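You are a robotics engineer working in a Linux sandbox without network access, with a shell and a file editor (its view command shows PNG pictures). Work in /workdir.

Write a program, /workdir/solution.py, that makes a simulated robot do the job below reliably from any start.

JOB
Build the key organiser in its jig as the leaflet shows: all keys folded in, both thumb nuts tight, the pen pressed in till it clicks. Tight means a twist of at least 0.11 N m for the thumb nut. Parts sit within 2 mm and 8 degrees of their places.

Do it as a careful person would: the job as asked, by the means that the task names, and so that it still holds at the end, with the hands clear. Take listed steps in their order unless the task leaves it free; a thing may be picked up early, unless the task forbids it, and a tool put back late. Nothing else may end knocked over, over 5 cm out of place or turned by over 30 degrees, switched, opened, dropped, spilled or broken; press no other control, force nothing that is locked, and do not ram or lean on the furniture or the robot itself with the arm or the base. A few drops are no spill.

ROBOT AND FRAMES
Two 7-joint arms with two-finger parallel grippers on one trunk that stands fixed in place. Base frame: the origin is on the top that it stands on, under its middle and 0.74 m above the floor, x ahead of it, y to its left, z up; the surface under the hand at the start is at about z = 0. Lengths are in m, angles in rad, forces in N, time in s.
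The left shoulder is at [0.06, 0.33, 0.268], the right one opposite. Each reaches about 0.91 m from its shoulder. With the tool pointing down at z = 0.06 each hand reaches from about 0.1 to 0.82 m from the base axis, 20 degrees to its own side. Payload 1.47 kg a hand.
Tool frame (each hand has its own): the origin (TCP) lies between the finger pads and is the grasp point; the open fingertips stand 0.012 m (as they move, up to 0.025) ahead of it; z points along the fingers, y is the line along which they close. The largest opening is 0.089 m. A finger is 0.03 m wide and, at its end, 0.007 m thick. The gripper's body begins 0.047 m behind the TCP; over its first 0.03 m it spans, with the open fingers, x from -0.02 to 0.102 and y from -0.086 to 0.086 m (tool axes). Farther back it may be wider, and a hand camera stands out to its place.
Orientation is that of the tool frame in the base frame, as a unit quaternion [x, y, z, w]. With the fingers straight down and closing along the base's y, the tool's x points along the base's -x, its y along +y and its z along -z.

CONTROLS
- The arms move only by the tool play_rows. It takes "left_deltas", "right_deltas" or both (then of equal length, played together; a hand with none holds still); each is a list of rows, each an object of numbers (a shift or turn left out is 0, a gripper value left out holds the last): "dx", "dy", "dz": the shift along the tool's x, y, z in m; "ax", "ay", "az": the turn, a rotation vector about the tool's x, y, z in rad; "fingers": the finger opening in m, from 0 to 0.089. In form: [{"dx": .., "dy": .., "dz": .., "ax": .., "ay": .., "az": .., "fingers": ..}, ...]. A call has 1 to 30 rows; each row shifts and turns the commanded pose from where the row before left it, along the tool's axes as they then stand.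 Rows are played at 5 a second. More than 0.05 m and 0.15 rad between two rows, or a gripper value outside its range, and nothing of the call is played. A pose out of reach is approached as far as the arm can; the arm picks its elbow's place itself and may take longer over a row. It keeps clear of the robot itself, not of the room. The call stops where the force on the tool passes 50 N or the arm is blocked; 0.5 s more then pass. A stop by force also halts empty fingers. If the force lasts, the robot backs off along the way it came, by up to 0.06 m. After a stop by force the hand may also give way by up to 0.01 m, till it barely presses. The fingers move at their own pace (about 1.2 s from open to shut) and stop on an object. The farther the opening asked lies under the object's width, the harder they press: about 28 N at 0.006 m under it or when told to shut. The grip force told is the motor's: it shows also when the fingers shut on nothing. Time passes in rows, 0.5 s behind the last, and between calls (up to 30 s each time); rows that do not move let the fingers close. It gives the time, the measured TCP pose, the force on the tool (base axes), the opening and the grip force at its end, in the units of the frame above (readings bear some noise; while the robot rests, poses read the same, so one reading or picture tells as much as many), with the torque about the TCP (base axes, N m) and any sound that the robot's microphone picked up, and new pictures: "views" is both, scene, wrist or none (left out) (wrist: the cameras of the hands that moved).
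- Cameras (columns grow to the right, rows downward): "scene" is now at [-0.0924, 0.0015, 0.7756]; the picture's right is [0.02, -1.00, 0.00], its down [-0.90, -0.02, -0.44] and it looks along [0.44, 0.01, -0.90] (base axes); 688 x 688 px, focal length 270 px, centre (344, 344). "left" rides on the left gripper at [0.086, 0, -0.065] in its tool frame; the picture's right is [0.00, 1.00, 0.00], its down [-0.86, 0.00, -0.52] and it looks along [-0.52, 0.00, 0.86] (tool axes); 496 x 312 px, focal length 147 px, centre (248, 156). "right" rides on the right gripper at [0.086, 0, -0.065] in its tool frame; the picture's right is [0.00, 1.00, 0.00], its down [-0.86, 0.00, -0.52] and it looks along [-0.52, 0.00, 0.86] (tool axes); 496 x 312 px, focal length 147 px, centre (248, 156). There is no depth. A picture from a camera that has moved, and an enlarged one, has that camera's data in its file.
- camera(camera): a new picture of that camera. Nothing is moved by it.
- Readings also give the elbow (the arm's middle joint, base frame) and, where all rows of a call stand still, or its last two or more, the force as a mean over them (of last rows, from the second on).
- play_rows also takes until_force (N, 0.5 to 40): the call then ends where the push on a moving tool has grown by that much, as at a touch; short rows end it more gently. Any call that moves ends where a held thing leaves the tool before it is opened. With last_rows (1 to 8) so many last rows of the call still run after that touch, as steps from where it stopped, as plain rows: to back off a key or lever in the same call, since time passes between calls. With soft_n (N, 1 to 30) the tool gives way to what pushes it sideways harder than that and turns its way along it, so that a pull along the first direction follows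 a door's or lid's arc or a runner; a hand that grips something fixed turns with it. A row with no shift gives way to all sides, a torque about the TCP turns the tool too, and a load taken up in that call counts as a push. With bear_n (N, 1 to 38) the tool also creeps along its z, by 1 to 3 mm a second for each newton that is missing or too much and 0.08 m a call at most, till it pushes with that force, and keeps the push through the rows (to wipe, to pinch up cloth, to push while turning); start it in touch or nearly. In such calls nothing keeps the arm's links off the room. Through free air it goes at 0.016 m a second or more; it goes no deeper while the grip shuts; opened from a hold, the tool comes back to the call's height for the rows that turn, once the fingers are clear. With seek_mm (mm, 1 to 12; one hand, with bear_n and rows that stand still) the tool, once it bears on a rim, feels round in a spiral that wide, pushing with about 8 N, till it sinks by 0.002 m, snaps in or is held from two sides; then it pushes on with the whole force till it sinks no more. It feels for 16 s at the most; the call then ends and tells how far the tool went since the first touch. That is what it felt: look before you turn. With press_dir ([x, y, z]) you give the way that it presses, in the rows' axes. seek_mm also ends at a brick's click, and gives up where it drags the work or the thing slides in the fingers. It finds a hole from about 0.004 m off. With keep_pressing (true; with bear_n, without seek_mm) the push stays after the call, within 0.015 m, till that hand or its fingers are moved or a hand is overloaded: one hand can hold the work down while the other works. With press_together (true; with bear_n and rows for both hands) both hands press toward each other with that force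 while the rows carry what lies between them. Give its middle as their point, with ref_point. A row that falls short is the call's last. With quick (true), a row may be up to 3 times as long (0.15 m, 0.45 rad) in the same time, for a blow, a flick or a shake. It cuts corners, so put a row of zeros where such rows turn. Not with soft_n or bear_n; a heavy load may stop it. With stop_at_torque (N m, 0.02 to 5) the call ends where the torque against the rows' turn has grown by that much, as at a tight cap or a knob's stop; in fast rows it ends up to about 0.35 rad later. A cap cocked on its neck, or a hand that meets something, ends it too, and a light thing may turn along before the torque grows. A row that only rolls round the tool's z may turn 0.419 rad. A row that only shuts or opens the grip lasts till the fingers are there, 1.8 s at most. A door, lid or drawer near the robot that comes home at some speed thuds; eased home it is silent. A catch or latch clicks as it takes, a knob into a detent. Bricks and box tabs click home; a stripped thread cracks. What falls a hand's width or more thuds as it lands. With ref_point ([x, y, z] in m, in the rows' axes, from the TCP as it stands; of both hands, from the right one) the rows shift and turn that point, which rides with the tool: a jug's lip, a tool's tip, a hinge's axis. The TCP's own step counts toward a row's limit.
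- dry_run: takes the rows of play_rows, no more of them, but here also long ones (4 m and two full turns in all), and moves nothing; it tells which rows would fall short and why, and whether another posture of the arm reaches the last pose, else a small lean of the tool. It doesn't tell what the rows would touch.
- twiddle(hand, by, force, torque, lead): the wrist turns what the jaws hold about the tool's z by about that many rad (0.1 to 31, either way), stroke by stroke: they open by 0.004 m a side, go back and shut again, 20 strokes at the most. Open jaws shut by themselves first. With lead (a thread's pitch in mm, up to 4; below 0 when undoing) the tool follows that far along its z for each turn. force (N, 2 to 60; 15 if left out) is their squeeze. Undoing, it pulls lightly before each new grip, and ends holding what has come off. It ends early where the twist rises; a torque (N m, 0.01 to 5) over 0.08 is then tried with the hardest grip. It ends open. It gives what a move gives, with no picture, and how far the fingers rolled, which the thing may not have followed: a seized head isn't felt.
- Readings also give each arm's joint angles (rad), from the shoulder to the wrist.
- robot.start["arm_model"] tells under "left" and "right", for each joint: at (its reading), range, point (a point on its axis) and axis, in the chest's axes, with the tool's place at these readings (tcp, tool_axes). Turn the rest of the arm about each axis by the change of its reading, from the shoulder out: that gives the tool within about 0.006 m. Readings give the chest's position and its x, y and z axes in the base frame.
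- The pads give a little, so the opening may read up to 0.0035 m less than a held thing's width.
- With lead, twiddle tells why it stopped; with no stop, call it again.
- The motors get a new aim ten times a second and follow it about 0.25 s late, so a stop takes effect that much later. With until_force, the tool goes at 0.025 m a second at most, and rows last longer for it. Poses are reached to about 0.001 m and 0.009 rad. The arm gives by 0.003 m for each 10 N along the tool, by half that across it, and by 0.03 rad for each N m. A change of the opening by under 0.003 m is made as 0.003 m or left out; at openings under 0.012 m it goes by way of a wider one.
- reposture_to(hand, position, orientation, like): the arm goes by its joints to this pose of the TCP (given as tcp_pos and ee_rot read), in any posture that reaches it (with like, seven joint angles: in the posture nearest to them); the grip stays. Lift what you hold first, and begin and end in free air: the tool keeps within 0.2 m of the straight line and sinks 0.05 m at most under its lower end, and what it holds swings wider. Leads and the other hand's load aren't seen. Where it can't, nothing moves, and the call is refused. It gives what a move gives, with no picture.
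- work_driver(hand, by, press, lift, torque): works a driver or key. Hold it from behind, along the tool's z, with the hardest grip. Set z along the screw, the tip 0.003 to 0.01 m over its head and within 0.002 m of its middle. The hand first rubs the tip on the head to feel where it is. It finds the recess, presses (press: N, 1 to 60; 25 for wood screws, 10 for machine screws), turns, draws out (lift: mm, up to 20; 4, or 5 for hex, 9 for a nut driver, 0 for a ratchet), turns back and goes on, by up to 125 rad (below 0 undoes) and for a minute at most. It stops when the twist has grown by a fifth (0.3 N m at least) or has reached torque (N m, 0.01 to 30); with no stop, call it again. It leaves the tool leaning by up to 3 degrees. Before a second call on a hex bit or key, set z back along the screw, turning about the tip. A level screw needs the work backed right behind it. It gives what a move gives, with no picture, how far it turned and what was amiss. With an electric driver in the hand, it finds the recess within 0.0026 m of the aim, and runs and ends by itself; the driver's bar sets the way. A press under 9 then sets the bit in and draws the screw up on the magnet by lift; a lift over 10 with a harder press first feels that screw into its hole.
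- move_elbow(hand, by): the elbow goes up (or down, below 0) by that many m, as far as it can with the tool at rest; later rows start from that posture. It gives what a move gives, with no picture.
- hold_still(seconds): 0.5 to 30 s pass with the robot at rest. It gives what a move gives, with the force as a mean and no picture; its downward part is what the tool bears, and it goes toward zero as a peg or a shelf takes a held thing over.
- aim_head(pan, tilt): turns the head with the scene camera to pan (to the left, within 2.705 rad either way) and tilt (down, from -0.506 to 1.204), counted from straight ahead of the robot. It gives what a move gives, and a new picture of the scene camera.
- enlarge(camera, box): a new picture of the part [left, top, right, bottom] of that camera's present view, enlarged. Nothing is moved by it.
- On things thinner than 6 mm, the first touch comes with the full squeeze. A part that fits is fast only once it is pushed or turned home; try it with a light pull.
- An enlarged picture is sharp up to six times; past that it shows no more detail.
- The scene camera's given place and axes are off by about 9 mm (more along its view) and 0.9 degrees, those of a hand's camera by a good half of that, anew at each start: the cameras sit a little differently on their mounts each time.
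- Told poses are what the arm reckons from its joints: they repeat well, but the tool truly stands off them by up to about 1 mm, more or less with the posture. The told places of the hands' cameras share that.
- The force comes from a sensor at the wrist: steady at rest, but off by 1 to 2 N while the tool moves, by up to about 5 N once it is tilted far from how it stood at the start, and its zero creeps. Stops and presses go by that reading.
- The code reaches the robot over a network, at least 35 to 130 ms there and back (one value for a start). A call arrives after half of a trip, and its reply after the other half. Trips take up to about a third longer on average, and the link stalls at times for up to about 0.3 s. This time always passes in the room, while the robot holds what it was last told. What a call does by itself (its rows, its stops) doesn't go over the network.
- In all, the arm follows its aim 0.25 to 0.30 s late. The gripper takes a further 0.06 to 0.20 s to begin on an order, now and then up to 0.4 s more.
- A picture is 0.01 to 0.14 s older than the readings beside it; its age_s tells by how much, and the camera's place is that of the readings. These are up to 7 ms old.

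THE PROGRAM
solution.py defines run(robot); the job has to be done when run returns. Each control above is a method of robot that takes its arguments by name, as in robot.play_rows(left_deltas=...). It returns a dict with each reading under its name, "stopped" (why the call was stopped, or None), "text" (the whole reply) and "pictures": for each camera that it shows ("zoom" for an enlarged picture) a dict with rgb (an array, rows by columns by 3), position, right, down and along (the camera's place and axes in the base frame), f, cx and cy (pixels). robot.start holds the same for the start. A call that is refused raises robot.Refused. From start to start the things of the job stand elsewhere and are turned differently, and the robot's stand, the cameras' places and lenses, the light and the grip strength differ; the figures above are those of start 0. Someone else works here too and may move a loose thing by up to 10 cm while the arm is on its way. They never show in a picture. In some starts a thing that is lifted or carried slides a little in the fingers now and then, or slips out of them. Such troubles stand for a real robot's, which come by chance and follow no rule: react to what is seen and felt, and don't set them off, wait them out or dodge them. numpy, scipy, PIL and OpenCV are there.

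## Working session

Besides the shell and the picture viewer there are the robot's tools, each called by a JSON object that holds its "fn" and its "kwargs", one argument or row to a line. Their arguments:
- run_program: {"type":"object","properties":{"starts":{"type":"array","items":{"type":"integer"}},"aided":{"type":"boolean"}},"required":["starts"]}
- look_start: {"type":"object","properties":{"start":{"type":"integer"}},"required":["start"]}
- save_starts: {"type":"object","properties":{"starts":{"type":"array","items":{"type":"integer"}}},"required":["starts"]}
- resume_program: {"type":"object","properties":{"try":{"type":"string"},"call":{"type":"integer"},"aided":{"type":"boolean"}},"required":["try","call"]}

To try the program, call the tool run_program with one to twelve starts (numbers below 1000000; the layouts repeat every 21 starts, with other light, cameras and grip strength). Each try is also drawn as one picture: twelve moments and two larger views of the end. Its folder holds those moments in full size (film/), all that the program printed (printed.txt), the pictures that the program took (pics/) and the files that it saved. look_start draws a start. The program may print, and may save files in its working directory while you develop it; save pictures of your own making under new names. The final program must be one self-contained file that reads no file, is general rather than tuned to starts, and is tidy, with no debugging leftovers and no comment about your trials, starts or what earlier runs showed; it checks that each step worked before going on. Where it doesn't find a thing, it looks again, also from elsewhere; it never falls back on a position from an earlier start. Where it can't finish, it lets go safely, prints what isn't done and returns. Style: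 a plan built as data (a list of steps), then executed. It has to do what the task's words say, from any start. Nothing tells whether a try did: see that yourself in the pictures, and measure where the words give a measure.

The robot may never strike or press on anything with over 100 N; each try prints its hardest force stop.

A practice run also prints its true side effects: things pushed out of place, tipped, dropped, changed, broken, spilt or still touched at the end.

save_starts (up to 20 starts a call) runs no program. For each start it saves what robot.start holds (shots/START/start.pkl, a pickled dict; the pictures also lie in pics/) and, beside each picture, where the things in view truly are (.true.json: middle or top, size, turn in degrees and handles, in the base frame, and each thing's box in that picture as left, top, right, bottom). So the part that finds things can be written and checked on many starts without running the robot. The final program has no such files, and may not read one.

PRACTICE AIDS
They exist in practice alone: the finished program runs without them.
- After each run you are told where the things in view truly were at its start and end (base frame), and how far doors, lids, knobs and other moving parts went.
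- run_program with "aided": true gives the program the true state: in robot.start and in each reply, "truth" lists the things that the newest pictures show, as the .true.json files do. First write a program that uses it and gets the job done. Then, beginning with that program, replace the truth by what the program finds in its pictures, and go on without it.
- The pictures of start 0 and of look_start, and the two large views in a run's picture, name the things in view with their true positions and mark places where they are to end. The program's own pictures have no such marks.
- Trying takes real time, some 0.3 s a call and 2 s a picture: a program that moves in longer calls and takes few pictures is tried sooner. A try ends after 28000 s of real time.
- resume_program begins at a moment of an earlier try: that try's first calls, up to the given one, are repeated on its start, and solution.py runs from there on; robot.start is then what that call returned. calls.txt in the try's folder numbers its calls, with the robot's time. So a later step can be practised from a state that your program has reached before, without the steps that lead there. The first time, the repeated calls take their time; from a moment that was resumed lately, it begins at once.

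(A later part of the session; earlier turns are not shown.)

```bash
cd /workdir && cat src/j_job.py
```

```text
# ---------------------------------------------------------------- the work

TIGHT, THREAD_LEAD = 0.16, 0.8
PRESSES = 24, 30, 36
ATTEMPTS = 6
SLIPPED = np.array([4 * MM, 0.6 * MM, 1.5 * MM, 1.5 * DEG, 5 * DEG, 3 * DEG])


class Builder:
    """Fetches the parts and puts them in their places."""

    def __init__(self, robot, plan):
        self.arms = []
        self.arms += [Arm(robot, name, self.arms) for name in ("left", "right")]
        self.mover = Mover(self.arms)
        self.scene = Scene(self.arms, self.mover, [step.kind for step in plan])

    def do(self, step):
        """Does a step, trying again where something goes amiss, and tells if it is done."""
        self.mover.failures = []
        for _ in range(ATTEMPTS):
            try:
                step.method(self, self.fetch(step), step)
                return True
            except Dropped as dropped:
                print(dropped)
                self.scene.lose(dropped.thing)
            except Trouble as trouble:
                print(trouble)
                self.mover.shun_newest()
                for arm in self.arms:
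                    if arm.held:
                        arm.held.misses += 1
        return False

    def seats(self, step):
        """The equal poses of a step's part in its place."""
        base = self.scene.jig.frame @ BASE_IN_JIG if self.scene.base is None else self.scene.base
        return [base @ step.seat @ spin for spin in step.kind.turns]

    # ---- getting a part into a hand

    def fetch(self, step):
        """Gets the step's part into a hand in a hold that lets it go to its place: that arm."""
        for _ in range(6):
            arm = next((arm for arm in self.arms if arm.held), None) or self.pick(self.scene.find(step.kind), step)
            if arm.held.use == LAY or arm.held.misses > 1:
                self.lay_down(arm)
            elif arm.held.use == PASS:
                self.hand_over(arm)
            else:
                return arm
        raise Trouble(f"the {step.kind.name} could not be brought into a good hold")

    def pick(self, thing, step):
        """Looks at a thing from near and takes it: the arm that holds it."""
        arm = chosen = None
        thorough = False
        for _ in range(5):
            options = options_for(thing, self.scene.solids(thing), thorough)
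            near = [option for option in options if chosen and (option.use == chosen.use or chosen.use == LAY)
                    and option.cost < chosen.cost + 1 and np.less(apart(option.tool, chosen.tool), (20 * MM, 16 * DEG)).all()
                    and self.mover.can_reach(arm, option.tool)]
            if near and options[0].cost > min(near[0].cost, chosen.cost) - 3 - 9 * thorough:
                self.take(arm, thing, near[0])
                return arm
            try:
                arm, chosen = self.go_over(options[:400 if thorough else 70], step)
            except Trouble as trouble:
                if thorough:
                    self.scene.doubt(thing)
                    raise Trouble(f"the {thing.kind.name} cannot be taken: {trouble}") from None
                thorough, chosen = True, None
                continue
            if abs(arm.gap - chosen.hold.opening) > 3 * MM:
                arm.grip(chosen.hold.opening)
            self.scene.confirm(arm, thing)
        raise Trouble(f"the {thing.kind.name} looks different each time")

    def go_over(self, options, step):
        """Brings a hand above the best of the options that it can carry through: the arm and the option."""
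        if not options:
            raise Trouble("there is no room for the fingers")
        costs = np.array([[option.cost for option in options]] * 2)
        direct = [index for index, option in enumerate(options) if option.use == FIT]
        seats = self.seats(step)[::1 + len(step.kind.turns) // 5]
        for arm, row in zip(self.arms, costs):
            if direct:
                ends = np.array([[seat @ options[index].hold.tool] for index in direct for seat in seats])
                row[direct] += self.mover.postures(arm, ends)[1].reshape(len(direct), -1).min(1)
        stranded = [options[index]._replace(use=LAY) for index in direct]
        costs = np.c_[costs, np.array([[option.cost + 5 for option in stranded]] * 2)]
        options = options + stranded
        chains = [[hoisted(option.tool @ slid(z=-40 * MM)), option.tool @ slid(z=-14 * MM), option.tool] for option in options]
        arm, index = self.mover.go_to_best(chains, costs)
        return arm, options[index]

    def take(self, arm, thing, option):
        """Closes the hand on a thing and lifts it."""
        arm.reach(option.tool @ slid(z=-12 * MM), gap=option.hold.opening)
        try:
            self.close_on(arm, thing, option)
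        except Trouble:
            self.scene.lose(thing)
            raise
        self.scene.loose.remove(thing)
        arm.held = thing
        if not self.scene.is_threaded(thing):
            arm.move(shifted(arm.aim, 12 * MM * Z), stride=6 * MM)
            self.mover.rise(arm)

    def close_on(self, arm, thing, option):
        """Feels the last of the way to a hold and shuts the fingers; where that fails, draws back."""
        hold, back = option.hold, option.tool @ slid(z=-25 * MM)
        if arm.feel(option.tool @ slid(z=option.on_floor * 3 * MM), 3) and (inverse(arm.tool) @ option.tool)[2, 3] > 3 * MM:
            arm.move(back)
            raise Trouble(f"the fingers met something on their way to the {thing.kind.name}")
        if option.on_floor and bite(hold) < 2.5 * MM:
            arm.bear(4, gap=0)
        else:
            arm.grip(0)
        if not (0.4 * hold.width if hold.use == LAY else hold.width - 4.5 * MM) < arm.gap < hold.width + 2.5 * MM:
            arm.grip(hold.opening)
            arm.move(back)
            raise Trouble(f"the fingers did not close on the {thing.kind.name} as they should")
        thing.grip, thing.hold, thing.use, thing.misses = inverse(arm.tool) @ thing.frame, hold, option.use, 0
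        thing.grip[1, 3] -= (thing.grip @ hold.tool)[1, 3]

    def sight_held(self, arm, view):
        """Renews the grip of the thing in the hand from a picture.

        A small thing shows its depth poorly, so it is taken to keep that unless the picture says otherwise."""
        thing, own = arm.held, view.seen_from(view.tool)
        slack = np.array([5 * MM, 0.4 * MM, (0.7 if np.ptp(thing.shape.points) > 0.1 else 0.08) * MM, 1.5 * DEG, 3 * DEG, 4 * DEG])
        grip = refine(thing.shape, thing.grip, [own], (4, 2.5, 1.5, 0.8, 0.6), slack=slack)
        merit = support(thing.shape, grip, [own])[0]
        if merit < 0.55:
            slipped = tracked(thing.shape, thing.grip, [own], SLIPPED, slack=np.maximum(slack, 0.5 * MM))
            merit, grip = slipped if slipped[0] > merit + 0.05 else (merit, grip)
        if merit < 0.3:
            raise Trouble(f"the {thing.kind.name} does not sit in the fingers as it should")
        thing.grip, thing.frame = grip, view.tool @ grip

    def lay_down(self, arm):
        """Sets the thing in the hand down on a free spot of the table, as upright as may be."""
        thing, width = arm.held, arm.held.hold.width
        frame, _ = laid(thing.shape, inverse(thing.grip), width)
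        reach = np.linalg.norm(thing.shape.points - thing.shape.middle, axis=1).max()
        spots = np.array([(x, y, 10 * MM) for x in np.arange(0.2, 0.42, 0.02) for y in np.arange(-0.5, 0.5, 0.02)])
        solids = self.scene.solids() + [(each.shape, each.frame) for each in self.mover.standing]
        room = np.min([shape.distance(apply(inverse(where), spots)) for shape, where in solids], axis=0) - reach
        prices = 6 * shortfall(room, 55 * MM) + 3 * np.linalg.norm(spots - (0.33, arm.chain.shoulder[1] / 4, 0), axis=1)
        chains, costs = [], []
        for index in np.argsort(prices)[:12:2]:
            for yaw in np.arange(12) * 30 * DEG:
                place = level(spots[index] * (1, 1, 0), yaw) @ shifted(frame, -apply(frame, thing.shape.middle) * (1, 1, 0))
                tool = place @ inverse(thing.grip)
                chains.append([hoisted(tool, thing), shifted(tool, 8 * MM * Z), tool])
                room = clearances(hand(width, width + SPARE), [shifted(tool, 3 * MM * Z)], solids)[0]
                costs.append(prices[index] + 50 * shortfall(room, 2 * MM))
        _, index = self.mover.go_to_best(chains, costs, [arm])
        arm.move(chains[index][1])
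        arm.feel(shifted(chains[index][2], -4 * MM * Z), 2.5)
        arm.let_go(width + SPARE)
        arm.move(arm.aim @ slid(z=-20 * MM))
        self.mover.rise(arm)
        if tilt_of(thing.frame) < 40 * DEG:
            thing.frame = righted(thing.frame)
        thing.frame = thing.kind.tidy(shifted(thing.frame, -Z * apply(thing.frame, thing.shape.points)[:, 2].min()))
        self.scene.loose.append(thing)

    def hand_over(self, giver):
        """Passes the thing in the air to the other hand, which takes it as it must be held."""
        thing, taker = giver.held, giver.other
        first = thing.hold._replace(tool=inverse(thing.grip))
        meetings = [(frame, hold) for hold in second_holds(thing.kind, first)[:6]
                    for frame in meeting_poses(first.tool, hold.tool, -np.sign(giver.chain.shoulder[1]))]
        if not meetings:
            thing.use = LAY
            return
        takes = np.array([[frame @ hold.tool @ slid(z=-back * MM) for back in (90, 0)] for frame, hold in meetings])
        postures, costs = self.mover.postures(taker, takes)
        costs += [hold_cost(hold) + max(tool[2, 2], 0) for (_, hold), tool in zip(meetings, takes[:, 1])]
        _, index = self.mover.go_to_best([[frame @ first.tool] for frame, _ in meetings], costs, [giver])
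        hold = meetings[index][1]
        self.mover.travel(taker, takes[index, 0], postures[index], beside=True)
        taker.grip(hold.opening)
        views, others = [], giver.screens(giver.tool, giver.gap)
        for aside, back in ((25 * MM, 75 * MM), (0, 35 * MM)):
            taker.reach(thing.frame @ hold.tool @ slid(0, aside, -back))
            views.append(taker.snap(box_round(thing.shape, thing.frame, 6 * MM), 5))
        merit, frame = tracked(thing.shape, thing.frame, views, NEARLY * 0.6, others)
        taken = Thing(thing.kind, aligned(thing.kind, frame if merit > 0.3 else thing.frame, views, others))
        taker.reach(taken.frame @ hold.tool @ slid(z=-14 * MM))
        self.close_on(taker, taken, Option(0, FIT, hold, taken.frame @ hold.tool, False))
        giver.let_go(first.width + SPARE)
        taker.held = taken
        giver.move(giver.aim @ slid(z=-80 * MM))
        taker.move(taker.aim @ slid(z=-40 * MM))

    # ---- putting a part in its place

    def present(self, arm, step):
        """Holds the part beside and above its place and sees both in one picture: the tool's pose for that place."""
        thing, scene = arm.held, self.scene
        for _ in range(3):
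            chains, costs = [], []
            for seat in self.seats(step):
                goal = seat @ inverse(thing.grip)
                above = hoisted(shifted(goal, (step.entry + 16) * MM * Z), thing)
                hidden, tool = min((self.hindrance(arm, above @ slid(x * MM, y * MM)) + math.hypot(x, y) / 150, (x, y))
                                   for x in (0, -20, -40) for y in (0, 25, -25, 36, -36))
                chains.append([hoisted(above @ slid(*np.array(tool) * MM), thing), shifted(goal, step.entry * MM * Z), goal])
                costs.append(hidden)
            self.mover.go_to_best(chains, costs, [arm])
            view = arm.snap(np.vstack([box_round(JIG, scene.jig.frame, 2 * MM), box_round(thing.shape, thing.frame, 4 * MM)]), 4)
            self.sight_held(arm, view)
            if scene.sight_jig(view):
                return self.goal_for(arm, step)
            print("the jig is not where it was")
            scene.find_jig()
        raise Trouble("the jig cannot be made out from near")

    def hindrance(self, arm, tool):
        """The share of the posts' tops that the camera would not see from this pose."""
        base = self.scene.jig.frame @ BASE_IN_JIG
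        points = apply(base, POSTS.skin[POSTS.skin[:, 2] > 22 * MM][::3])
        return 3 * (1 - arm.sight(tool).shows(points, [(arm.held.shape, tool @ arm.held.grip)], 15).mean())

    def goal_for(self, arm, step):
        thing = arm.held
        seat = min(self.seats(step), key=lambda each: apart(each, thing.frame)[1])
        if thing.kind.round:
            seat = pose(seat[:3, 3], righted(thing.frame)[:3, :3])
        return seat @ inverse(thing.grip)

    def lower(self, arm, step, force):
        """Lowers the part into its place till it touches: how far above its seat it then is, in mm."""
        goal = self.present(arm, step)
        arm.reach(shifted(goal, (step.entry + 13) * MM * Z))
        arm.feel(shifted(goal, -2.5 * MM * Z), force)
        return self.height(arm, step)

    def height(self, arm, step):
        return (arm.held.frame[2, 3] - self.seats(step)[0][2, 3]) / MM

    def release(self, arm):
        """Opens the hand and draws it back."""
        thing = arm.let_go(arm.held.hold.width + 10 * MM)
        self.draw_back(arm)
        return thing

    def draw_back(self, arm):
        arm.move(arm.tool @ slid(z=-12 * MM), hoisted(arm.tool @ slid(z=-45 * MM)))

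    def inspect(self, arm, step, thing):
        """Books a part as built if a picture, or else two from different sides, show it in its place."""
        scene, views = self.scene, []
        scene.book(thing, min(self.seats(step), key=lambda each: apart(each, thing.frame)[1]))
        for _ in range(2):
            arm = self.look_down_at(thing.centre, yaw_of(arm.tool)) if views else arm
            views.append(arm.snap(box_round(JIG, scene.jig.frame, 2 * MM), 4))
            scene.sight_jig(views[-1])
            if scene.is_seated(thing, views[-1]):
                return
        seen = recognise(thing.kind, thing.frame, views, ROUGHLY, scene.screens(thing))
        if seen.merit < CONFIRMED or not any(lies_at(seen, seat) for seat in self.seats(step)):
            scene.unbook(thing, seen)
            raise Trouble(f"the {thing.kind.name} does not lie as it should")

    def look_down_at(self, place, unlike):
        yaws = np.arange(12) * 30 * DEG
        goals = [[down_at(np.r_[place[:2], 0.11], yaw)] for yaw in yaws]
        return self.mover.go_to_best(goals, 2 - 2 * np.cos(yaws - unlike))[0]

    def drop_in(self, arm, step):
        """For the post scale, which goes into the pocket as far as the fingers let it and sinks the rest."""
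        if self.lower(arm, step, 3) > step.entry - 0.9 and arm.held.misses:
            arm.bear(6, seek_mm=2)
        if self.height(arm, step) > step.entry - 0.9:
            arm.move(shifted(arm.aim, 10 * MM * Z))
            raise Trouble("the post scale caught on the pocket's rim")
        self.inspect(arm, step, self.release(arm))

    def slide_on(self, arm, step):
        """For parts that go down over the posts; one that lands on a post's top feels round for it."""
        thing, firm = arm.held, bite(arm.held.hold) > 2.5 * MM
        early = self.lower(arm, step, 5 if firm else 2.5) - step.entry
        if early > -4 and firm:
            arm.bear(6, seek_mm=3)
        if self.height(arm, step) > step.entry - 4:
            thing.grip = inverse(arm.tool) @ shifted(thing.frame, -np.clip(early + 0.4, -2.5, 2.5) * MM * Z)
            arm.move(shifted(arm.aim, 10 * MM * Z))
            raise Trouble(f"the {step.kind.name} missed the post")
        self.inspect(arm, step, self.release(arm))

    def screw_on(self, arm, step):
        """Sets a nut on its post and turns it down till the wrist feels the twist asked for."""
        if not self.scene.is_threaded(arm.held) and self.lower(arm, step, 3) > step.entry - 1:
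            arm.bear(6, seek_mm=2)
        place = self.goal_for(arm, step)[:3, 3] + 1.5 * MM * Z
        nut, arm.held = arm.held, None
        for _ in range(8):
            stopped = arm.call("twiddle", hand=arm.name, by=31, force=25, torque=TIGHT, lead=THREAD_LEAD)["stopped"]
            if "torque" in str(stopped) or arm.gap < nut.hold.width + 4 * MM:
                break
            arm.move(pose(place, righted(arm.aim @ FINGERS_DOWN)[:3, :3]) @ FINGERS_DOWN)
        self.draw_back(arm)
        if "torque" not in str(stopped):
            raise Dropped(nut)
        self.inspect(arm, step, nut)

    def press_in(self, arm, step):
        """Presses the pen into its slot till it clicks: by its tab, and failing that with shut fingers."""
        arm.clicked = False
        if self.lower(arm, step, 3) > step.entry + 4:
            arm.move(shifted(arm.aim, 10 * MM * Z))
            raise Trouble("the pen came down on a nut")
        arm.bear(PRESSES[0], seek_mm=3)
        pen = self.release(arm)
        if not arm.clicked:
            self.inspect(arm, step, pen)
            if not self.push_home(pen):
                self.scene.unbook(pen, pen)
                raise Trouble("the pen did not click")

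    def push_home(self, pen):
        """Presses on the tab of the pen in its slot, ever harder, and tells if it clicked."""
        tools = [pen.frame @ spin @ slid(z=TAB_TOP * MM + fingertip(0)) @ FINGERS_DOWN for spin in pen.kind.turns]
        arm, index = self.mover.go_to_best([[hoisted(tool), tool] for tool in tools])
        arm.grip(0)
        arm.reach(shifted(tools[index], 8 * MM * Z))
        arm.feel(shifted(tools[index], -2 * MM * Z), 2)
        arm.clicked = False
        for force in PRESSES:
            if not arm.clicked:
                arm.bear(force)
        self.draw_back(arm)
        return arm.clicked

    def finish(self):
        """Sets down what is still held and takes both hands clear."""
        for arm in self.arms:
            try:
                if arm.held:
                    self.lay_down(arm)
                arm.move(shifted(arm.aim, Z * max(0.15 - arm.aim[2, 3], 0.001)))
            except (Trouble, Dropped) as trouble:
                print(trouble)


# ---------------------------------------------------------------- the plan

Step = namedtuple("Step", "words kind seat entry method")


def seat_at(post, height):
    """A pose on the post scale, in mm: on one of its posts with x pointing inward, or (post 0) in its middle."""
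    return level(np.array([post * POST_AT, 0, height]) * MM, math.pi * (post > 0))


def over_posts(words, kind, height, posts=(0,)):
    return [Step(words, kind, seat_at(post, height), POST_TOP - height, Builder.slide_on) for post in posts]


PLAN = [
    Step("lay the post scale in the jig's pocket", A_POST_SCALE, seat_at(0, 0), 4.6, Builder.drop_in),
    *over_posts("put a brass key on its post, folded in", A_BRASS_KEY, 6.8, (1, -1)),
    *over_posts("put the liner on the posts", A_LINER, 9.0),
    *over_posts("put a steel key on its post, folded in", A_STEEL_KEY, 11.0, (1, -1)),
    *over_posts("put a spacer ring on its post", A_RING, 13.2, (1, -1)),
    *over_posts("put the pen scale on the posts, slot up", A_PEN_SCALE, 16.2),
    *[Step("screw a thumb nut on tight", A_NUT, seat_at(post, 30.2), 7.8, Builder.screw_on) for post in (1, -1)],
    Step("press the pen in till it clicks", A_PEN, seat_at(0, 22.7), 4.5, Builder.press_in),
]


def run(robot):
    builder, left = Builder(robot, PLAN), list(PLAN)
    try:
        builder.scene.survey()
        while left and builder.do(left[0]):
            print("done:", left.pop(0).words)
    except Trouble as trouble:
        print(trouble)
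    builder.finish()
    for step in left:
        print("NOT DONE:", step.words)
```

```bash
cd /workdir && cat src/a_geom.py src/b_parts.py
```

```text
import itertools
import math
from collections import Counter, namedtuple
from functools import cached_property, lru_cache

import cv2
import numpy as np
from scipy.optimize import least_squares
from scipy.spatial import ConvexHull
from scipy.spatial.transform import Rotation

MM = 0.001
DEG = math.pi / 180
X, Y, Z = np.eye(3)


# ---------------------------------------------------------------- poses

def turn(axis, angle):
    return Rotation.from_rotvec(np.asarray(axis, float) * angle).as_matrix()


def rotvec(matrix):
    return Rotation.from_matrix(matrix).as_rotvec()


def unit(vector):
    vector = np.asarray(vector, float)
    return vector / np.maximum(np.linalg.norm(vector, axis=-1, keepdims=True), 1e-12)


def pose(position=(0, 0, 0), rotation=None):
    """A 4 x 4 rigid transform."""
    result = np.eye(4)
    result[:3, 3] = position
    if rotation is not None:
        result[:3, :3] = rotation
    return result


def inverse(frame):
    return pose(-frame[:3, :3].T @ frame[:3, 3], frame[:3, :3].T)


def apply(frame, points):
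    return np.asarray(points, float) @ frame[:3, :3].T + frame[:3, 3]


def shifted(frame, by):
    """The frame moved along the base's axes."""
    return pose(frame[:3, 3] + by, frame[:3, :3])


def slid(x=0.0, y=0.0, z=0.0):
    return pose((x, y, z))


def spun(axis, angle):
    return pose(rotation=turn(axis, angle))


def yaw_of(frame):
    return math.atan2(frame[1, 0], frame[0, 0])


def tilt_of(frame):
    return math.acos(np.clip(frame[2, 2], -1, 1))


def apart(a, b):
    """Distance and angle between two frames."""
    return np.linalg.norm(a[:3, 3] - b[:3, 3]), np.linalg.norm(rotvec(a[:3, :3].T @ b[:3, :3]))


def about(point, frame):
    """The turn of the frame, made about that point."""
    return pose(point) @ frame @ pose(-np.asarray(point))


def righted(frame):
    """The frame turned upright by the shortest way."""
    return pose(frame[:3, 3], turn(unit(np.cross(frame[:3, 2], Z)), tilt_of(frame)) @ frame[:3, :3])


def level(position, yaw=0.0):
    return pose(position, turn(Z, yaw))


def on_table(frame):
    """The frame stood level on the table."""
    return level(frame[:3, 3] * (1, 1, 0), yaw_of(frame))


FINGERS_DOWN = spun(Y, math.pi)


# ---------------------------------------------------------------- shapes (given in mm)

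def circle(radius, x=0.0, sides=24):
    angles = np.arange(sides) * 2 * math.pi / sides
    return np.c_[x + radius * np.cos(angles), radius * np.sin(angles)]


def oblong(length, width, radius=0.0, x=0.0, y=0.0, steps=4):
    """A rectangle, its corners rounded by radius."""
    corners = []
    for quarter, (sx, sy) in enumerate(((1, 1), (-1, 1), (-1, -1), (1, -1))):
        for angle in np.linspace(0, math.pi / 2, steps + 1 if radius else 1) + quarter * math.pi / 2:
            corners.append((x + sx * (length / 2 - radius) + radius * math.cos(angle),
                            y + sy * (width / 2 - radius) + radius * math.sin(angle)))
    corners = np.array(corners)
    return corners[np.linalg.norm(corners - np.roll(corners, 1, 0), axis=1) > 1e-6]


def hull_planes(points):
    return np.unique(ConvexHull(points).equations.round(7), axis=0)


class Shape:
    """Convex solids for sight lines and clearances, and points on the edges that a picture shows."""

    def __init__(self, spacing=2.0):
        self.spacing = spacing * MM
        self.solids, self.corners, self.wells = [], [], []
        self.edges = np.zeros((0, 16))

    def solid(self, points):
        points = np.asarray(points, float) * MM
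        self.solids.append(hull_planes(points))
        self.corners.append(points)
        return self

    def block(self, outline, low, high):
        """An upright solid whose edges are not looked for."""
        return self.solid([(x, y, z) for x, y in outline for z in (low, high)])

    def prism(self, outline, low, high, paint=1):
        return self.loft([np.c_[outline, np.full(len(outline), z)] for z in (low, high)], paint)

    def loft(self, rings, paint=1):
        """A solid through rings of points that run anticlockwise about the way from the first to the last."""
        self.solid(np.vstack(rings))
        self._trace(np.array(rings) * MM, paint, -1)
        return self

    def well(self, outline, low, high, through=True):
        """A hole or a pocket in the solid that was added last."""
        rings = np.array([np.c_[outline, np.full(len(outline), z)] for z in (low, high)]) * MM
        self.wells.append((hull_planes(rings.reshape(-1, 3)), low * MM, high * MM, through))
        self._trace(rings, 0, len(self.wells) - 1)
        return self

    def _trace(self, rings, paint, well):
        along = np.roll(rings, -1, 1) - rings
        walls = unit(np.cross(along[:-1], rings[1:] - rings[:-1])) * (-1 if well >= 0 else 1)
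        cap = np.tile(unit(np.cross(rings[0], along[0]).sum(0)), (1, rings.shape[1], 1))
        faces = np.concatenate([-cap, walls, cap])
        for k, ring in enumerate(rings):
            lengths = np.linalg.norm(along[k], axis=1)
            marks = np.r_[0, np.cumsum(lengths)]
            count = max(int(marks[-1] / self.spacing), 16 if marks[-1] > 10 * MM else 4)
            for at in (np.arange(count) + 0.37) * marks[-1] / count:
                i = np.searchsorted(marks, at) - 1
                self._edge(ring[i] + along[k, i] * (at - marks[i]) / lengths[i], along[k, i],
                           faces[k, i], faces[k + 1, i], paint, well)
        for k in range(len(rings) - 1 if well < 0 else 0):
            for i, rise in enumerate(rings[k + 1] - rings[k]):
                count = int(np.linalg.norm(rise) / self.spacing)
                for share in (np.arange(count) + 0.5) / max(count, 1):
                    self._edge(rings[k, i] + rise * share, rise, walls[k, i - 1], walls[k, i], paint, well)

    def _edge(self, point, tangent, face_a, face_b, paint, well):
        sharp = face_a @ face_b < 0.5
        row = np.r_[point, unit(tangent), face_a, face_b, sharp, paint, len(self.solids) - 1, well]
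        self.edges = np.vstack([self.edges, row])

    def join(self, other, frame):
        """Adds another shape that stands at frame, which may be turned only about z."""
        back = inverse(frame)
        edges = other.edges.copy()
        edges[:, :12] = (edges[:, :12].reshape(-1, 4, 3) @ frame[:3, :3].T).reshape(-1, 12)
        edges[:, :3] += frame[:3, 3]
        edges[:, 14] += len(self.solids)
        edges[:, 15] += (edges[:, 15] >= 0) * len(self.wells)
        self.edges = np.vstack([self.edges, edges])
        self.solids += [planes @ back for planes in other.solids]
        self.corners += [apply(frame, points) for points in other.corners]
        self.wells += [(planes @ back, low + frame[2, 3], high + frame[2, 3], through)
                       for planes, low, high, through in other.wells]
        return self

    def only(self, wanted):
        """Keeps just the edge points for which wanted, given their places in mm, is true."""
        self.edges = self.edges[wanted(*self.edges[:, :3].T / MM)]
        return self

    @property
    def points(self):
        return np.vstack(self.corners)

    @property
    def middle(self):
        return (self.points.min(0) + self.points.max(0)) / 2

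    @cached_property
    def skin(self):
        """Points along the edges of the solids, some millimetres apart."""
        points = []
        for corners in self.corners:
            hull = ConvexHull(corners)
            for face, (simplex, neighbours) in enumerate(zip(hull.simplices, hull.neighbors)):
                for k, neighbour in enumerate(neighbours):
                    if face < neighbour and hull.equations[face, :3] @ hull.equations[neighbour, :3] < 0.8:
                        a, b = corners[np.delete(simplex, k)]
                        points.append(np.linspace(a, b, int(np.linalg.norm(b - a) / (4 * MM)) + 2))
        points = np.vstack(points)
        return points[np.unique((points / (1.5 * MM)).round(), axis=0, return_index=True)[1]]

    def distance(self, points):
        """A lower bound of the points' distances from the shape; below zero inside it."""
        return np.min([(points @ planes[:, :3].T + planes[:, 3]).max(-1) for planes in self.solids], axis=0)

    def hides(self, points, eye, owners=None):
        """Which of the points lie behind the shape as seen from eye, all in the shape's own frame."""
        hidden = np.zeros(len(points), bool)
        for index, planes in enumerate(self.solids):
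            start = points @ planes[:, :3].T + planes[:, 3] + 0.1 * MM
            rate = planes[:, :3] @ eye + planes[:, 3] - start
            crossing = -start / np.where(np.abs(rate) < 1e-12, 1e-12, rate)
            behind = np.where(rate < 0, crossing, 0).max(1).clip(0) < np.where(rate >= 0, crossing, 1).min(1)
            hidden |= behind if owners is None else behind & (owners != index)
        return hidden

    def outline(self, eye):
        """Indices of the edge points that face eye, and which of them lie on the silhouette."""
        points, sight = self.edges[:, :3], eye - self.edges[:, :3]
        front_a = (self.edges[:, 6:9] * sight).sum(1) > 0
        front_b = (self.edges[:, 9:12] * sight).sum(1) > 0
        rim = front_a != front_b
        seen = rim | (front_a & (self.edges[:, 12] > 0))
        for index, (planes, low, high, through) in enumerate(self.wells):
            mine = np.flatnonzero(self.edges[:, 15] == index)
            mouth = high if eye[2] > high else low
            deep = np.abs(points[mine, 2] - mouth) > 1e-6
            leave = points[mine] + sight[mine] * ((mouth - points[mine, 2]) / sight[mine, 2])[:, None]
            clear = (leave @ planes[:, :3].T + planes[:, 3]).max(1) < 1e-6
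            seen[mine] = (~deep | clear) & (eye[2] > high or (through and eye[2] < low))
            if through and (leave[deep] @ planes[:, :3].T + planes[:, 3]).max(1).min() < 1e-6:
                reach = points[mine] + sight[mine] * ((low + high - mouth - points[mine, 2]) / sight[mine, 2])[:, None]
                rim[mine] &= (reach @ planes[:, :3].T + planes[:, 3]).max(1) < 1e-6
            else:
                rim[mine] = False
        seen = np.flatnonzero(seen)
        if len(self.solids) > 1:
            seen = seen[~self.hides(points[seen], eye, self.edges[seen, 14])]
        return seen, rim[seen]


# ---------------------------------------------------------------- the kit and the gripper

POST_AT, POST_TOP, TAB_TOP = 47, 32, 10
PLATE = oblong(120, 26, 13, steps=5)
SLOT_OUTLINE = oblong(67.4, 7.7)
KEY_OUTLINE = [(10.8, 4), (9.9, 7.3), (7.3, 9.9), (3.7, 11), (-3.7, 11), (-7.3, 9.9), (-9.9, 7.3), (-11, 3.7),
               (-11, -3.7), (-9.9, -7.3), (-7.3, -9.9), (-3.7, -11), (3.7, -11), (7.3, -9.9), (9.9, -7.3),
               (10.8, -4), (41.1, -4), (43.9, -1.3), (37, 3.7), (34, 1.1), (31, 3.3), (28, 0.8), (24.9, 3.6),
               (22, 1.5), (19.2, 4)]


def holed_plate(thickness):
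    shape = Shape().prism(PLATE, 0, thickness)
    for x in (POST_AT, -POST_AT):
        shape.well(circle(3.1, x), 0, thickness)
    return shape


def posts():
    shape, profile = Shape(1.0), ((2.5, 6), (2.5, POST_TOP - 1), (1.6, POST_TOP))
    for x in (POST_AT, -POST_AT):
        shape.loft([np.c_[circle(radius, x, 16), np.full(16, z)] for radius, z in profile], paint=2)
    return shape


def barrel():
    """The pen without its tab, along x with its tip ahead."""
    profile = ((3, -32.2), (3, 21.5), (0.4, 32.2))
    return Shape(1.2).loft([np.c_[np.full(16, x), circle(radius, sides=16)] for radius, x in profile])


def parts_board(stands):
    """A board with its felt, whose rim is looked for, and the little stands that carry the parts."""
    shape = Shape(8.0).prism(oblong(157.4, 197.6), 7.9, 8).only(lambda x, y, z: z > 7.95)
    shape.block(oblong(170, 210), 0, 7.7)
    for length, width, x, y, top in stands:
        shape.block(oblong(length, width, x=x, y=y), 8, top)
    return shape


def finger():
    """The finger on the tool's +y side, from the end of its pad's face."""
    shape = Shape(1.5)
    for width, inner, outer, end, radius, length in ((29, 0, 2, -1.2, 2.3, 40), (32, 2, 6.9, 0, 3.6, 42),
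                                                     (15.9, 6.9, 13.9, -6.4, 7.9, 52)):
        x, z = oblong(width, length, radius, y=end - length / 2, steps=3).T
        shape.loft([np.c_[x, np.full(len(x), y), z] for y in (outer, inner)])
    points, owners = shape.edges[:, :3], shape.edges[:, 14]
    buried = [((points @ planes[:, :3].T + planes[:, 3]).max(1) < 0.3 * MM) & (owners != index)
              for index, planes in enumerate(shape.solids)]
    shape.edges[:, 12] = 0
    return shape.only(lambda x, y, z: (z > -34) & ~np.any(buried, axis=0))


KEY_STANDS = [(36, 11, -28, y, 16) for y in (-30, -75)]
PLATE_STANDS = [(8, 21, x, y, 16) for y in (70, 20) for x in (25, -25)]
BRASS_BOARD = parts_board(KEY_STANDS + PLATE_STANDS + [(11, 11, 48, y, 16) for y in (-30, -75)])
STEEL_BOARD = parts_board(KEY_STANDS + PLATE_STANDS[:2] + [(77, 5, 0, y, 13) for y in (13.5, 26.5)]
                          + [(5, 18, x, 20, 13) for x in (36, -36)])
BOARD = parts_board([])
LEAFLET = Shape(10.0).loft([[(x, y, z) for y, z in ((-96, 0), (96, 0), (-48, 265), (-52, 265))] for x in (-210, 210)])
JIG = Shape(3.0).prism(oblong(159.4, 71.4, 5), 0, 18).well(oblong(121.2, 27.2), 13.4, 18, through=False)
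POSTS = posts()
POST_SCALE = Shape().prism(PLATE, 0, 6).join(POSTS, np.eye(4))
KEY = Shape(1.2).prism(KEY_OUTLINE, 0, 2.2).well(circle(3.1), 0, 2.2)
LINER = holed_plate(2)
RING = Shape(1.2).prism(circle(8.85), 0, 3).well(circle(3.1), 0, 3)
PEN_SCALE = holed_plate(8).well(SLOT_OUTLINE, 3.5, 8, through=False)
SLOT = Shape().block(PLATE, 0, 8).well(SLOT_OUTLINE, 3.5, 8, through=False).only(lambda x, y, z: z > 7)
NUT = (Shape(1.2).prism(circle(7), -6, -2.1).only(lambda x, y, z: z < -2.2)
       .prism(circle(9.8), -2.1, 6).well(circle(2.6), -6, 6, through=False))
BARREL = barrel()
PEN = barrel().join(Shape(0.8).prism(oblong(15.8, 6), 2.8, TAB_TOP), np.eye(4))
WITHIN_TAB = np.array(list(itertools.product(np.linspace(-8, 8, 33), (-1.5, 1.5), (3.3, 6.5, 9.2)))) * MM
FINGER = finger()
PALM = Shape().block(oblong(60, 90, x=8), -100, -47)
FOOT = Shape().block(circle(82), 0, 65).block(circle(56), 65, 320)
BULK = Shape().block(oblong(128, 80, x=42), -110, -47).block(oblong(90, 90, 30, steps=1), -300, -100)


def fingertip(gap):
    """How far the fingertips stand ahead of the tool's origin at this opening."""
    return (math.sqrt(55 ** 2 - (gap / MM / 2 - 8.95) ** 2) - 30.24) * MM


def fingers(gap):
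    side = slid(0, gap / 2, fingertip(gap))
    return Shape().join(FINGER, side).join(FINGER, spun(Z, math.pi) @ side)


def linkage(gap):
    """The bars that carry the fingers."""
    half, tip = gap / MM / 2, fingertip(gap) / MM
    shape = Shape()
    for side in (1, -1):
        section = [(half + 2, tip - 42), (half + 16, tip - 36), (min(half + 54, 87), -38), (45, -75), (10, -50)]
        shape.solid([(x, side * y, z) for y, z in section for x in (-18, 18)])
    return shape
```

```bash
cd /workdir && cat src/f_arm.py src/g_motion.py
```

```text
# ---------------------------------------------------------------- the robot's arms and their cameras

GIVE = 0.43 * MM


class Trouble(Exception):
    """Something did not go as planned; the step may be tried again."""


class Blocked(Trouble):
    """An arm met something on a long move."""


class Dropped(Exception):
    """A part has left the fingers; its frame is where that was noticed."""

    def __init__(self, thing):
        super().__init__(f"the {thing.kind.name} slipped out of the fingers")
        self.thing = thing


def quaternion(frame):
    return Rotation.from_matrix(frame[:3, :3]).as_quat().tolist()


def camera_of(picture):
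    axes = np.c_[picture["right"], picture["down"], picture["along"]]
    return pose(picture["position"], Rotation.from_matrix(axes).as_matrix())


class Arm:
    """One arm: its newest readings, the pose that it was last told, and its camera."""

    def __init__(self, robot, name, arms):
        self.robot, self.name, self.arms = robot, name, arms
        start = robot.start
        chest = pose(start["chest position"], np.transpose(start["chest axes"]))
        self.chain = Chain(start["arm_model"][name], chest)
        self.foot = pose(self.chain.shoulder * (1, 1, 0))
        self.read(start)
        self.aim = self.tool
        picture = start["pictures"][name]
        self.mount = self.told_mount = inverse(self.tool) @ camera_of(picture)
        self.lens = picture["f"], (picture["cx"], picture["cy"])
        self.size = np.array(picture["rgb"].shape[1::-1])
        self.held, self.clicked = None, False

    @property
    def other(self):
        return next(arm for arm in self.arms if arm is not self)

    def read(self, reply):
        def reading(what):
            return np.array(reply[f"{self.name}_{what}"])
        self.tool = pose(reading("tcp_pos"), Rotation.from_quat(reading("ee_rot")).as_matrix())
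        self.joints, self.gap = reading("joint angles"), float(reading("finger_gap"))
        self.force, self.torque = reading("ft_force"), reading("ft_torque")

    def call(self, control, **arguments):
        try:
            reply = getattr(self.robot, control)(**arguments)
        except self.robot.Refused as refusal:
            raise Trouble(f"{control} was refused: {refusal}") from None
        for arm in self.arms:
            arm.read(reply)
        if reply["stopped"] or control == "twiddle":
            self.aim = self.tool
        self.clicked |= any(sound in str(reply.get("heard")) for sound in ("snap", "click"))
        for arm in self.arms:
            if arm.held:
                arm.held.frame = arm.tool @ arm.held.grip
                if arm.gap < 0.3 * arm.held.hold.width:
                    thing, arm.held = arm.held, None
                    raise Dropped(thing)
        return reply

    def rows(self, goals, stride=0.03, swing=0.12):
        """Rows that lead the commanded pose along straight lines through the goals."""
        rows, at = [], self.aim
        for goal in goals:
            shift, spin = goal[:3, 3] - at[:3, 3], rotvec(at[:3, :3].T @ goal[:3, :3])
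            count = max(1, math.ceil(np.linalg.norm(shift) / stride), math.ceil(np.linalg.norm(spin) / swing))
            for k in range(count):
                local = (at[:3, :3] @ turn(spin, k / count)).T @ shift
                rows.append(dict(zip(("dx", "dy", "dz", "ax", "ay", "az"), (np.r_[local, spin] / count).tolist())))
            at = goal
        return rows

    def play(self, rows, **options):
        return self.call("play_rows", **{f"{self.name}_deltas": rows}, **options)

    def move(self, *goals, gap=None, stride=0.03, **options):
        """Moves along straight lines; tells why the move was stopped, if it was."""
        rows = self.rows(goals, stride)
        if gap is not None:
            rows[0]["fingers"] = float(gap)
        self.aim = goals[-1]
        for first in range(0, len(rows), 30):
            stopped = self.play(rows[first:first + 30], **options)["stopped"]
            if stopped:
                return stopped
        return None

    def reach(self, *goals, **options):
        """Moves through free air and makes sure that the last goal is reached."""
        stopped = self.move(*goals, **options)
        if stopped or apart(self.tool, goals[-1])[0] > 4 * MM:
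            raise Trouble(f"the {self.name} hand did not get to its goal: {stopped}")

    def feel(self, goal, force):
        """Moves slowly to goal or till something is touched, and tells if that happened."""
        return bool(self.move(goal, stride=3 * MM, until_force=force))

    def bear(self, force, gap=None, **options):
        """Presses straight down with this force, setting the fingers meanwhile if a gap is given."""
        rows = [{}, {}] + ([] if gap is None else [{"fingers": float(gap)}])
        self.play(rows, bear_n=force, press_dir=(-self.tool[2, :3]).tolist(), **options)
        self.aim = shifted(self.tool, -GIVE * max(self.force[2], 0) * Z)

    def can_move(self, *goals):
        rows = self.rows(goals, stride=0.2, swing=0.6)
        return "short" not in self.robot.dry_run(**{f"{self.name}_deltas": rows})["text"]

    def grip(self, gap):
        self.play([{"fingers": float(gap)}])

    def let_go(self, gap):
        thing, self.held = self.held, None
        self.grip(gap)
        return thing

    def swing_to(self, goal, joints):
        """Moves by the joints; where something is in the way, goes back."""
        for frame, like in ((goal, joints), (self.tool, self.joints)):
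            self.aim = self.tool
            stopped = self.call("reposture_to", hand=self.name, position=frame[:3, 3].tolist(),
                                orientation=quaternion(frame), like=like.tolist())["stopped"]
            if not stopped and frame is goal:
                self.aim = goal
                return
        self.aim = self.tool
        raise Blocked(f"the {self.name} arm was stopped on its way")

    def screens(self, tool, gap):
        return [(shape, tool) for shape in (fingers(gap), linkage(gap), PALM)]

    def sight(self, tool, gap=None):
        """What the camera would take in from this pose of the tool, as a view without a picture."""
        return View(np.empty((*self.size[::-1], 0)), tool @ self.mount, *self.lens,
                    self.screens(tool, self.gap if gap is None else gap))

    def snap(self, points, zoom=None):
        """An enlarged picture of the points: a single one, or as many joined as that zoom needs."""
        self.call("hold_still", seconds=0.5)
        pixels = self.sight(self.tool).project(points)[0].clip(0, self.size)
        low, high = pixels.min(0) - 3, pixels.max(0) + 3
        units = self.size // math.gcd(*self.size.tolist())
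        wanted = ((high - low) / self.size).max() if zoom is None else 1 / zoom
        tile = units * math.ceil(np.clip(wanted, 1 / 6, 1) * self.size[0] / units[0])
        counts = np.clip(np.ceil((high - low) / tile - 0.15), 1, self.size // tile).astype(int)
        corner = np.clip(np.round((low + high - counts * tile) / 2), 0, self.size - counts * tile).astype(int)
        tiles = [[self.robot.enlarge(camera=self.name, box=np.r_[first, first + tile].tolist())["pictures"]["zoom"]
                  for first in corner + tile * [(column, row) for column in range(counts[0])]]
                 for row in range(counts[1])]
        first = tiles[0][0]
        tool = pose(self.tool[:3, 3], camera_of(first)[:3, :3] @ self.told_mount[:3, :3].T)
        view = View(np.vstack([np.hstack([picture["rgb"] for picture in row]) for row in tiles]), tool @ self.mount,
                    first["f"], (first["cx"], first["cy"]), self.screens(tool, self.gap))
        view.tool = tool
        return view

    def remount(self, change, views):
        """Corrects the camera's place on the tool, also in views that it has taken."""
        self.mount = change @ self.mount
        for view in views:
            view.camera = view.tool @ self.mount


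# ---------------------------------------------------------------- choosing postures and ways

TRAVEL_FLOOR = 65 * MM
SHELF_EDGE, SHELF_HEIGHT = 0.35, 0.655
TWISTS = (0.0, 0.6, -0.6, 1.1, -1.1)
HAND_POINTS = np.vstack([oblong(44, 2 * half, x=0) @ np.eye(2, 3) + (0, 0, z)
                         for half, z in ((30, 25), (55, 15), (87, -40))] + [BULK.points / MM]) * MM


def down_at(position, yaw):
    """The tool pointing down; at a yaw of zero its camera is on the robot's side."""
    return level(position, yaw) @ FINGERS_DOWN


def hoisted(tool, thing=None):
    """The tool raised, if need be, till the hand and what it holds are above the travel floor."""
    points = HAND_POINTS if thing is None else np.vstack([HAND_POINTS, apply(thing.grip, thing.shape.points)])
    return shifted(tool, Z * max(TRAVEL_FLOOR + 2 * MM - apply(tool, points)[:, 2].min(), 0))


def shortfall(room, wanted):
    return np.maximum(wanted - room, 0) / wanted


class Mover:
    """Plans and makes the arms' long moves, clear of the leaflet, the shelves, the room's sides and each other."""

    def __init__(self, arms):
        self.arms = arms
        self.standing, self.failures, self.newest = [], [], []
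        self.sides = [-0.45, 0.45]

    def rooms(self, arm, joints, beside=False):
        """For each posture, the room above the travel floor, to what stands tall, to the robot and to the sides.

        Of the other arm only the foot counts, unless this one is to work beside it."""
        tools, balls, radii = arm.chain.tool(joints), arm.chain.balls(joints), arm.chain.radii
        points = HAND_POINTS
        if arm.held:
            points = np.vstack([points, apply(arm.held.grip, arm.held.shape.points[::3])])
        points = points @ tools[..., :3, :3].swapaxes(-1, -2) + tools[..., None, :3, 3]
        tall = (np.maximum(SHELF_EDGE - balls[..., 0], SHELF_HEIGHT - balls[..., 2]) - radii).min(-1)
        for thing in self.standing:
            back = inverse(thing.frame)
            tall = np.minimum(tall, thing.shape.distance(apply(back, points)).min(-1))
            tall = np.minimum(tall, (thing.shape.distance(apply(back, balls)) - radii)[..., ARM].min(-1))
        others = arm.other.chain.balls(arm.other.joints)
        fixed = arm.chain.room(balls, others, slice(None)) - 15 * MM if beside else arm.chain.room(balls, others, COLUMN)
        wide = np.minimum(balls[..., 1] - self.sides[0], self.sides[1] - balls[..., 1]) - radii
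        wide[..., SHOULDER] += 35 * MM
        return np.stack([points[..., 2].min(-1) - TRAVEL_FLOOR, tall - 20 * MM,
                         np.minimum(arm.chain.own_room(balls), fixed), wide[..., MOVING].min(-1)], -1)

    def postures(self, arm, goals):
        """For chains of goals (n by steps by 4 by 4), the best postures along each, and their costs."""
        count, steps = goals.shape[:2]
        chain = arm.chain
        goals = np.tile(goals, (len(TWISTS), 1, 1, 1))
        joints = np.vstack([chain.seeds(goals[:count, 0], twist) for twist in TWISTS])
        cost, found = 0.4 * np.abs(joints[:, 2]), []
        for step in range(steps):
            joints, reached = chain.solve(goals[:, step], joints, 8 if step else 14)
            _, tall, own, wide = self.rooms(arm, joints).T
            strain = (shortfall(chain.margins(joints), np.array([0.3, 0.3, 0.3, 0.15, 0.3, 0.3, 0.7])) ** 2).sum(1)
            strain += shortfall(joints[:, 5], 0.3) + 2 * shortfall(own, 40 * MM) ** 2 + 30 * np.maximum(-wide, 0)
            cost += 400 * np.maximum(-wide - 15 * MM, 0)
            cost += strain / steps + np.where(reached & (own > 0) & (tall > -16 * MM) & (wide > -50 * MM), 0, np.inf)
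            if found:
                cost[np.abs(joints - found[-1]).max(1) > 1.2] = np.inf
            found.append(joints)
        cost = (cost + 0.03 * np.abs(found[0] - arm.joints).max(1)).reshape(-1, count)
        best = cost.argmin(0) * count + np.arange(count)
        return np.stack(found, 1)[best], cost.min(0)

    def can_reach(self, arm, goal):
        """Whether the arm gets to a goal nearby without swinging its elbow."""
        joints, reached = arm.chain.solve(goal[None], arm.joints[None], margin=0.015)
        return reached[0] and (self.rooms(arm, joints)[0, 1:] > np.array([-22, -6, -55]) * MM).all()

    def way(self, arm, end):
        """Postures to pass on the way to end, the last being end itself."""
        chain, begin = arm.chain, arm.joints
        floor = np.minimum(self.rooms(arm, np.array([begin, end]), beside=True).min(0), 0) - 4 * MM
        middles = np.array([begin + share * (end - begin) for share in (0.5, 0.15, 0.85)])
        detours = sorted(itertools.product((0, -0.07, -0.14, 0.07), (0, 0.05, 0.11, 0.2, -0.06, -0.13)), key=np.linalg.norm)
        ways = [[end]]
        for ahead, up in detours[1:]:
            vias, reached = chain.solve(np.array([shifted(tool, (ahead, 0, up)) for tool in chain.tool(middles)]), middles)
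            ways += [[via, end] for via in vias[reached]] + [[vias[1], vias[2], end]] * int(reached[1:].all())
        strays = np.random.default_rng(0).normal(size=(120, 7)) * np.linspace(0.1, 0.7, 120)[:, None]
        vias = np.resize(middles, strays.shape) + strays
        ways += [[via, end] for via in vias[chain.margins(vias).min(1) > 0.1]]
        for leeway in (0, 12 * MM):
            for stops in ways:
                samples = np.vstack([np.linspace(a, b, 16) for a, b in zip([begin] + stops, stops)])
                if (self.rooms(arm, samples, beside=True) >= floor - leeway).all():
                    return stops
        raise Trouble(f"no clear way for the {arm.name} arm")

    def make_way(self, arm, postures):
        """Parks the other arm where it leaves room for these postures of this one, and if it can for the way there."""
        other, swept = arm.other, arm.chain.balls(np.vstack([np.linspace(arm.joints, postures[0], 16), postures]))
        present = arm.chain.room(swept, other.chain.balls(other.joints))
        if present.min() > 45 * MM:
            return
        shoulder = other.chain.shoulder
        bearings = np.sign(shoulder[1]) * np.array([-15, 0, 20, 45, 70]) * DEG
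        spots = np.array([[down_at((shoulder[0] + reach * math.cos(bearing), shoulder[1] + reach * math.sin(bearing), z),
                                   bearing + yaw)]
                          for bearing in bearings for reach, z in ((0.3, 0.3), (0.22, 0.33), (0.4, 0.25))
                          for yaw in (math.pi, 2, -2)])
        joints, costs = self.postures(other, spots)
        rooms = np.array([arm.chain.room(swept, balls) for balls in other.chain.balls(joints[:, 0])])
        costs += 5 * shortfall(rooms.min(1), 0.12) + 5 * shortfall(rooms[:, 15:].min(1), 40 * MM)
        costs[(rooms[:, 15:].min(1) < 5 * MM) | (rooms.min(1) < present.min() + 5 * MM)] = np.inf
        for best in np.argsort(costs)[:min(6, np.isfinite(costs).sum())]:
            try:
                return self.follow(other, self.way(other, joints[best, 0]), spots[best, 0])
            except Trouble:
                continue
        if present[15:].min() < 5 * MM:
            raise Trouble(f"the {other.name} arm cannot make way")

    def follow(self, arm, stops, goal):
        for joints in stops[:-1]:
            arm.swing_to(arm.chain.tool(joints), joints)
        arm.swing_to(goal, stops[-1])

    def rise(self, arm):
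        """Takes the hand straight up to the travel floor, and away from an arm's foot if that is near."""
        goal = hoisted(arm.aim, arm.held)
        if goal[2, 3] > arm.aim[2, 3] + 4 * MM:
            arm.move(goal)
        for each in self.arms:
            away = (goal[:3, 3] - each.foot[:3, 3]) * (1, 1, 0)
            if np.linalg.norm(away) < 0.15:
                arm.move(shifted(goal, 0.18 * unit(away) - away))

    def step_aside(self, arm):
        """Moves the hand a little, diagonally to its own axes, to the side where it has room."""
        goals = np.array([hoisted(arm.aim @ slid(x * MM, y * MM)) for x, y in ((-25, 27), (-25, -27), (18, 30), (18, -30))])
        joints, reached = arm.chain.solve(goals, np.tile(arm.joints, (len(goals), 1)))
        rooms = self.rooms(arm, joints, beside=True)[:, 1:].min(1)
        arm.move(goals[np.argmax(np.minimum(rooms, 10 * MM) + reached)])

    def travel(self, arm, goal, postures, beside=False):
        """Takes the tool to goal in the first of the postures; the others are those that it will need there."""
        self.rise(arm)
        self.rise(arm.other)
        if not beside:
            self.make_way(arm, postures)
        self.follow(arm, self.way(arm, postures[0]), goal)

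    def go_to_best(self, options, costs=0.0, arms=None):
        """Travels to the first goal of the cheapest chain of goals that an arm can follow: the arm and its index."""
        options, arms = np.array(options), arms or self.arms
        joints, strains = zip(*(self.postures(arm, options) for arm in arms))
        costs, trouble = np.array(strains) + costs, Trouble("the place is out of reach")
        for _ in range(10):
            shunned = np.zeros_like(costs)
            for failed, goal in self.failures:
                if failed in arms:
                    unlike = np.abs((options[:, -1] - goal) * (1, 1, 1, 10)).max((1, 2))
                    shunned[arms.index(failed)] += 3 * shortfall(unlike, 0.6) ** 2
            which, index = np.unravel_index(np.argmin(costs + shunned), costs.shape)
            if costs[which, index] == np.inf:
                break
            arm, costs[which, index] = arms[which], np.inf
            self.newest = [(arm, options[index, -1])]
            try:
                self.travel(arm, options[index, 0], joints[which][index])
                if options.shape[1] == 1 or arm.can_move(*options[index, 1:]):
                    return arm, index
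            except Trouble as newest:
                trouble = newest
            costs[which] += 0.7
            self.shun_newest()
        raise trouble

    def shun_newest(self):
        """Notes that the goal last chosen led to trouble, so that others are preferred to it and its like."""
        self.failures, self.newest = self.failures[-11:] + self.newest, []
```

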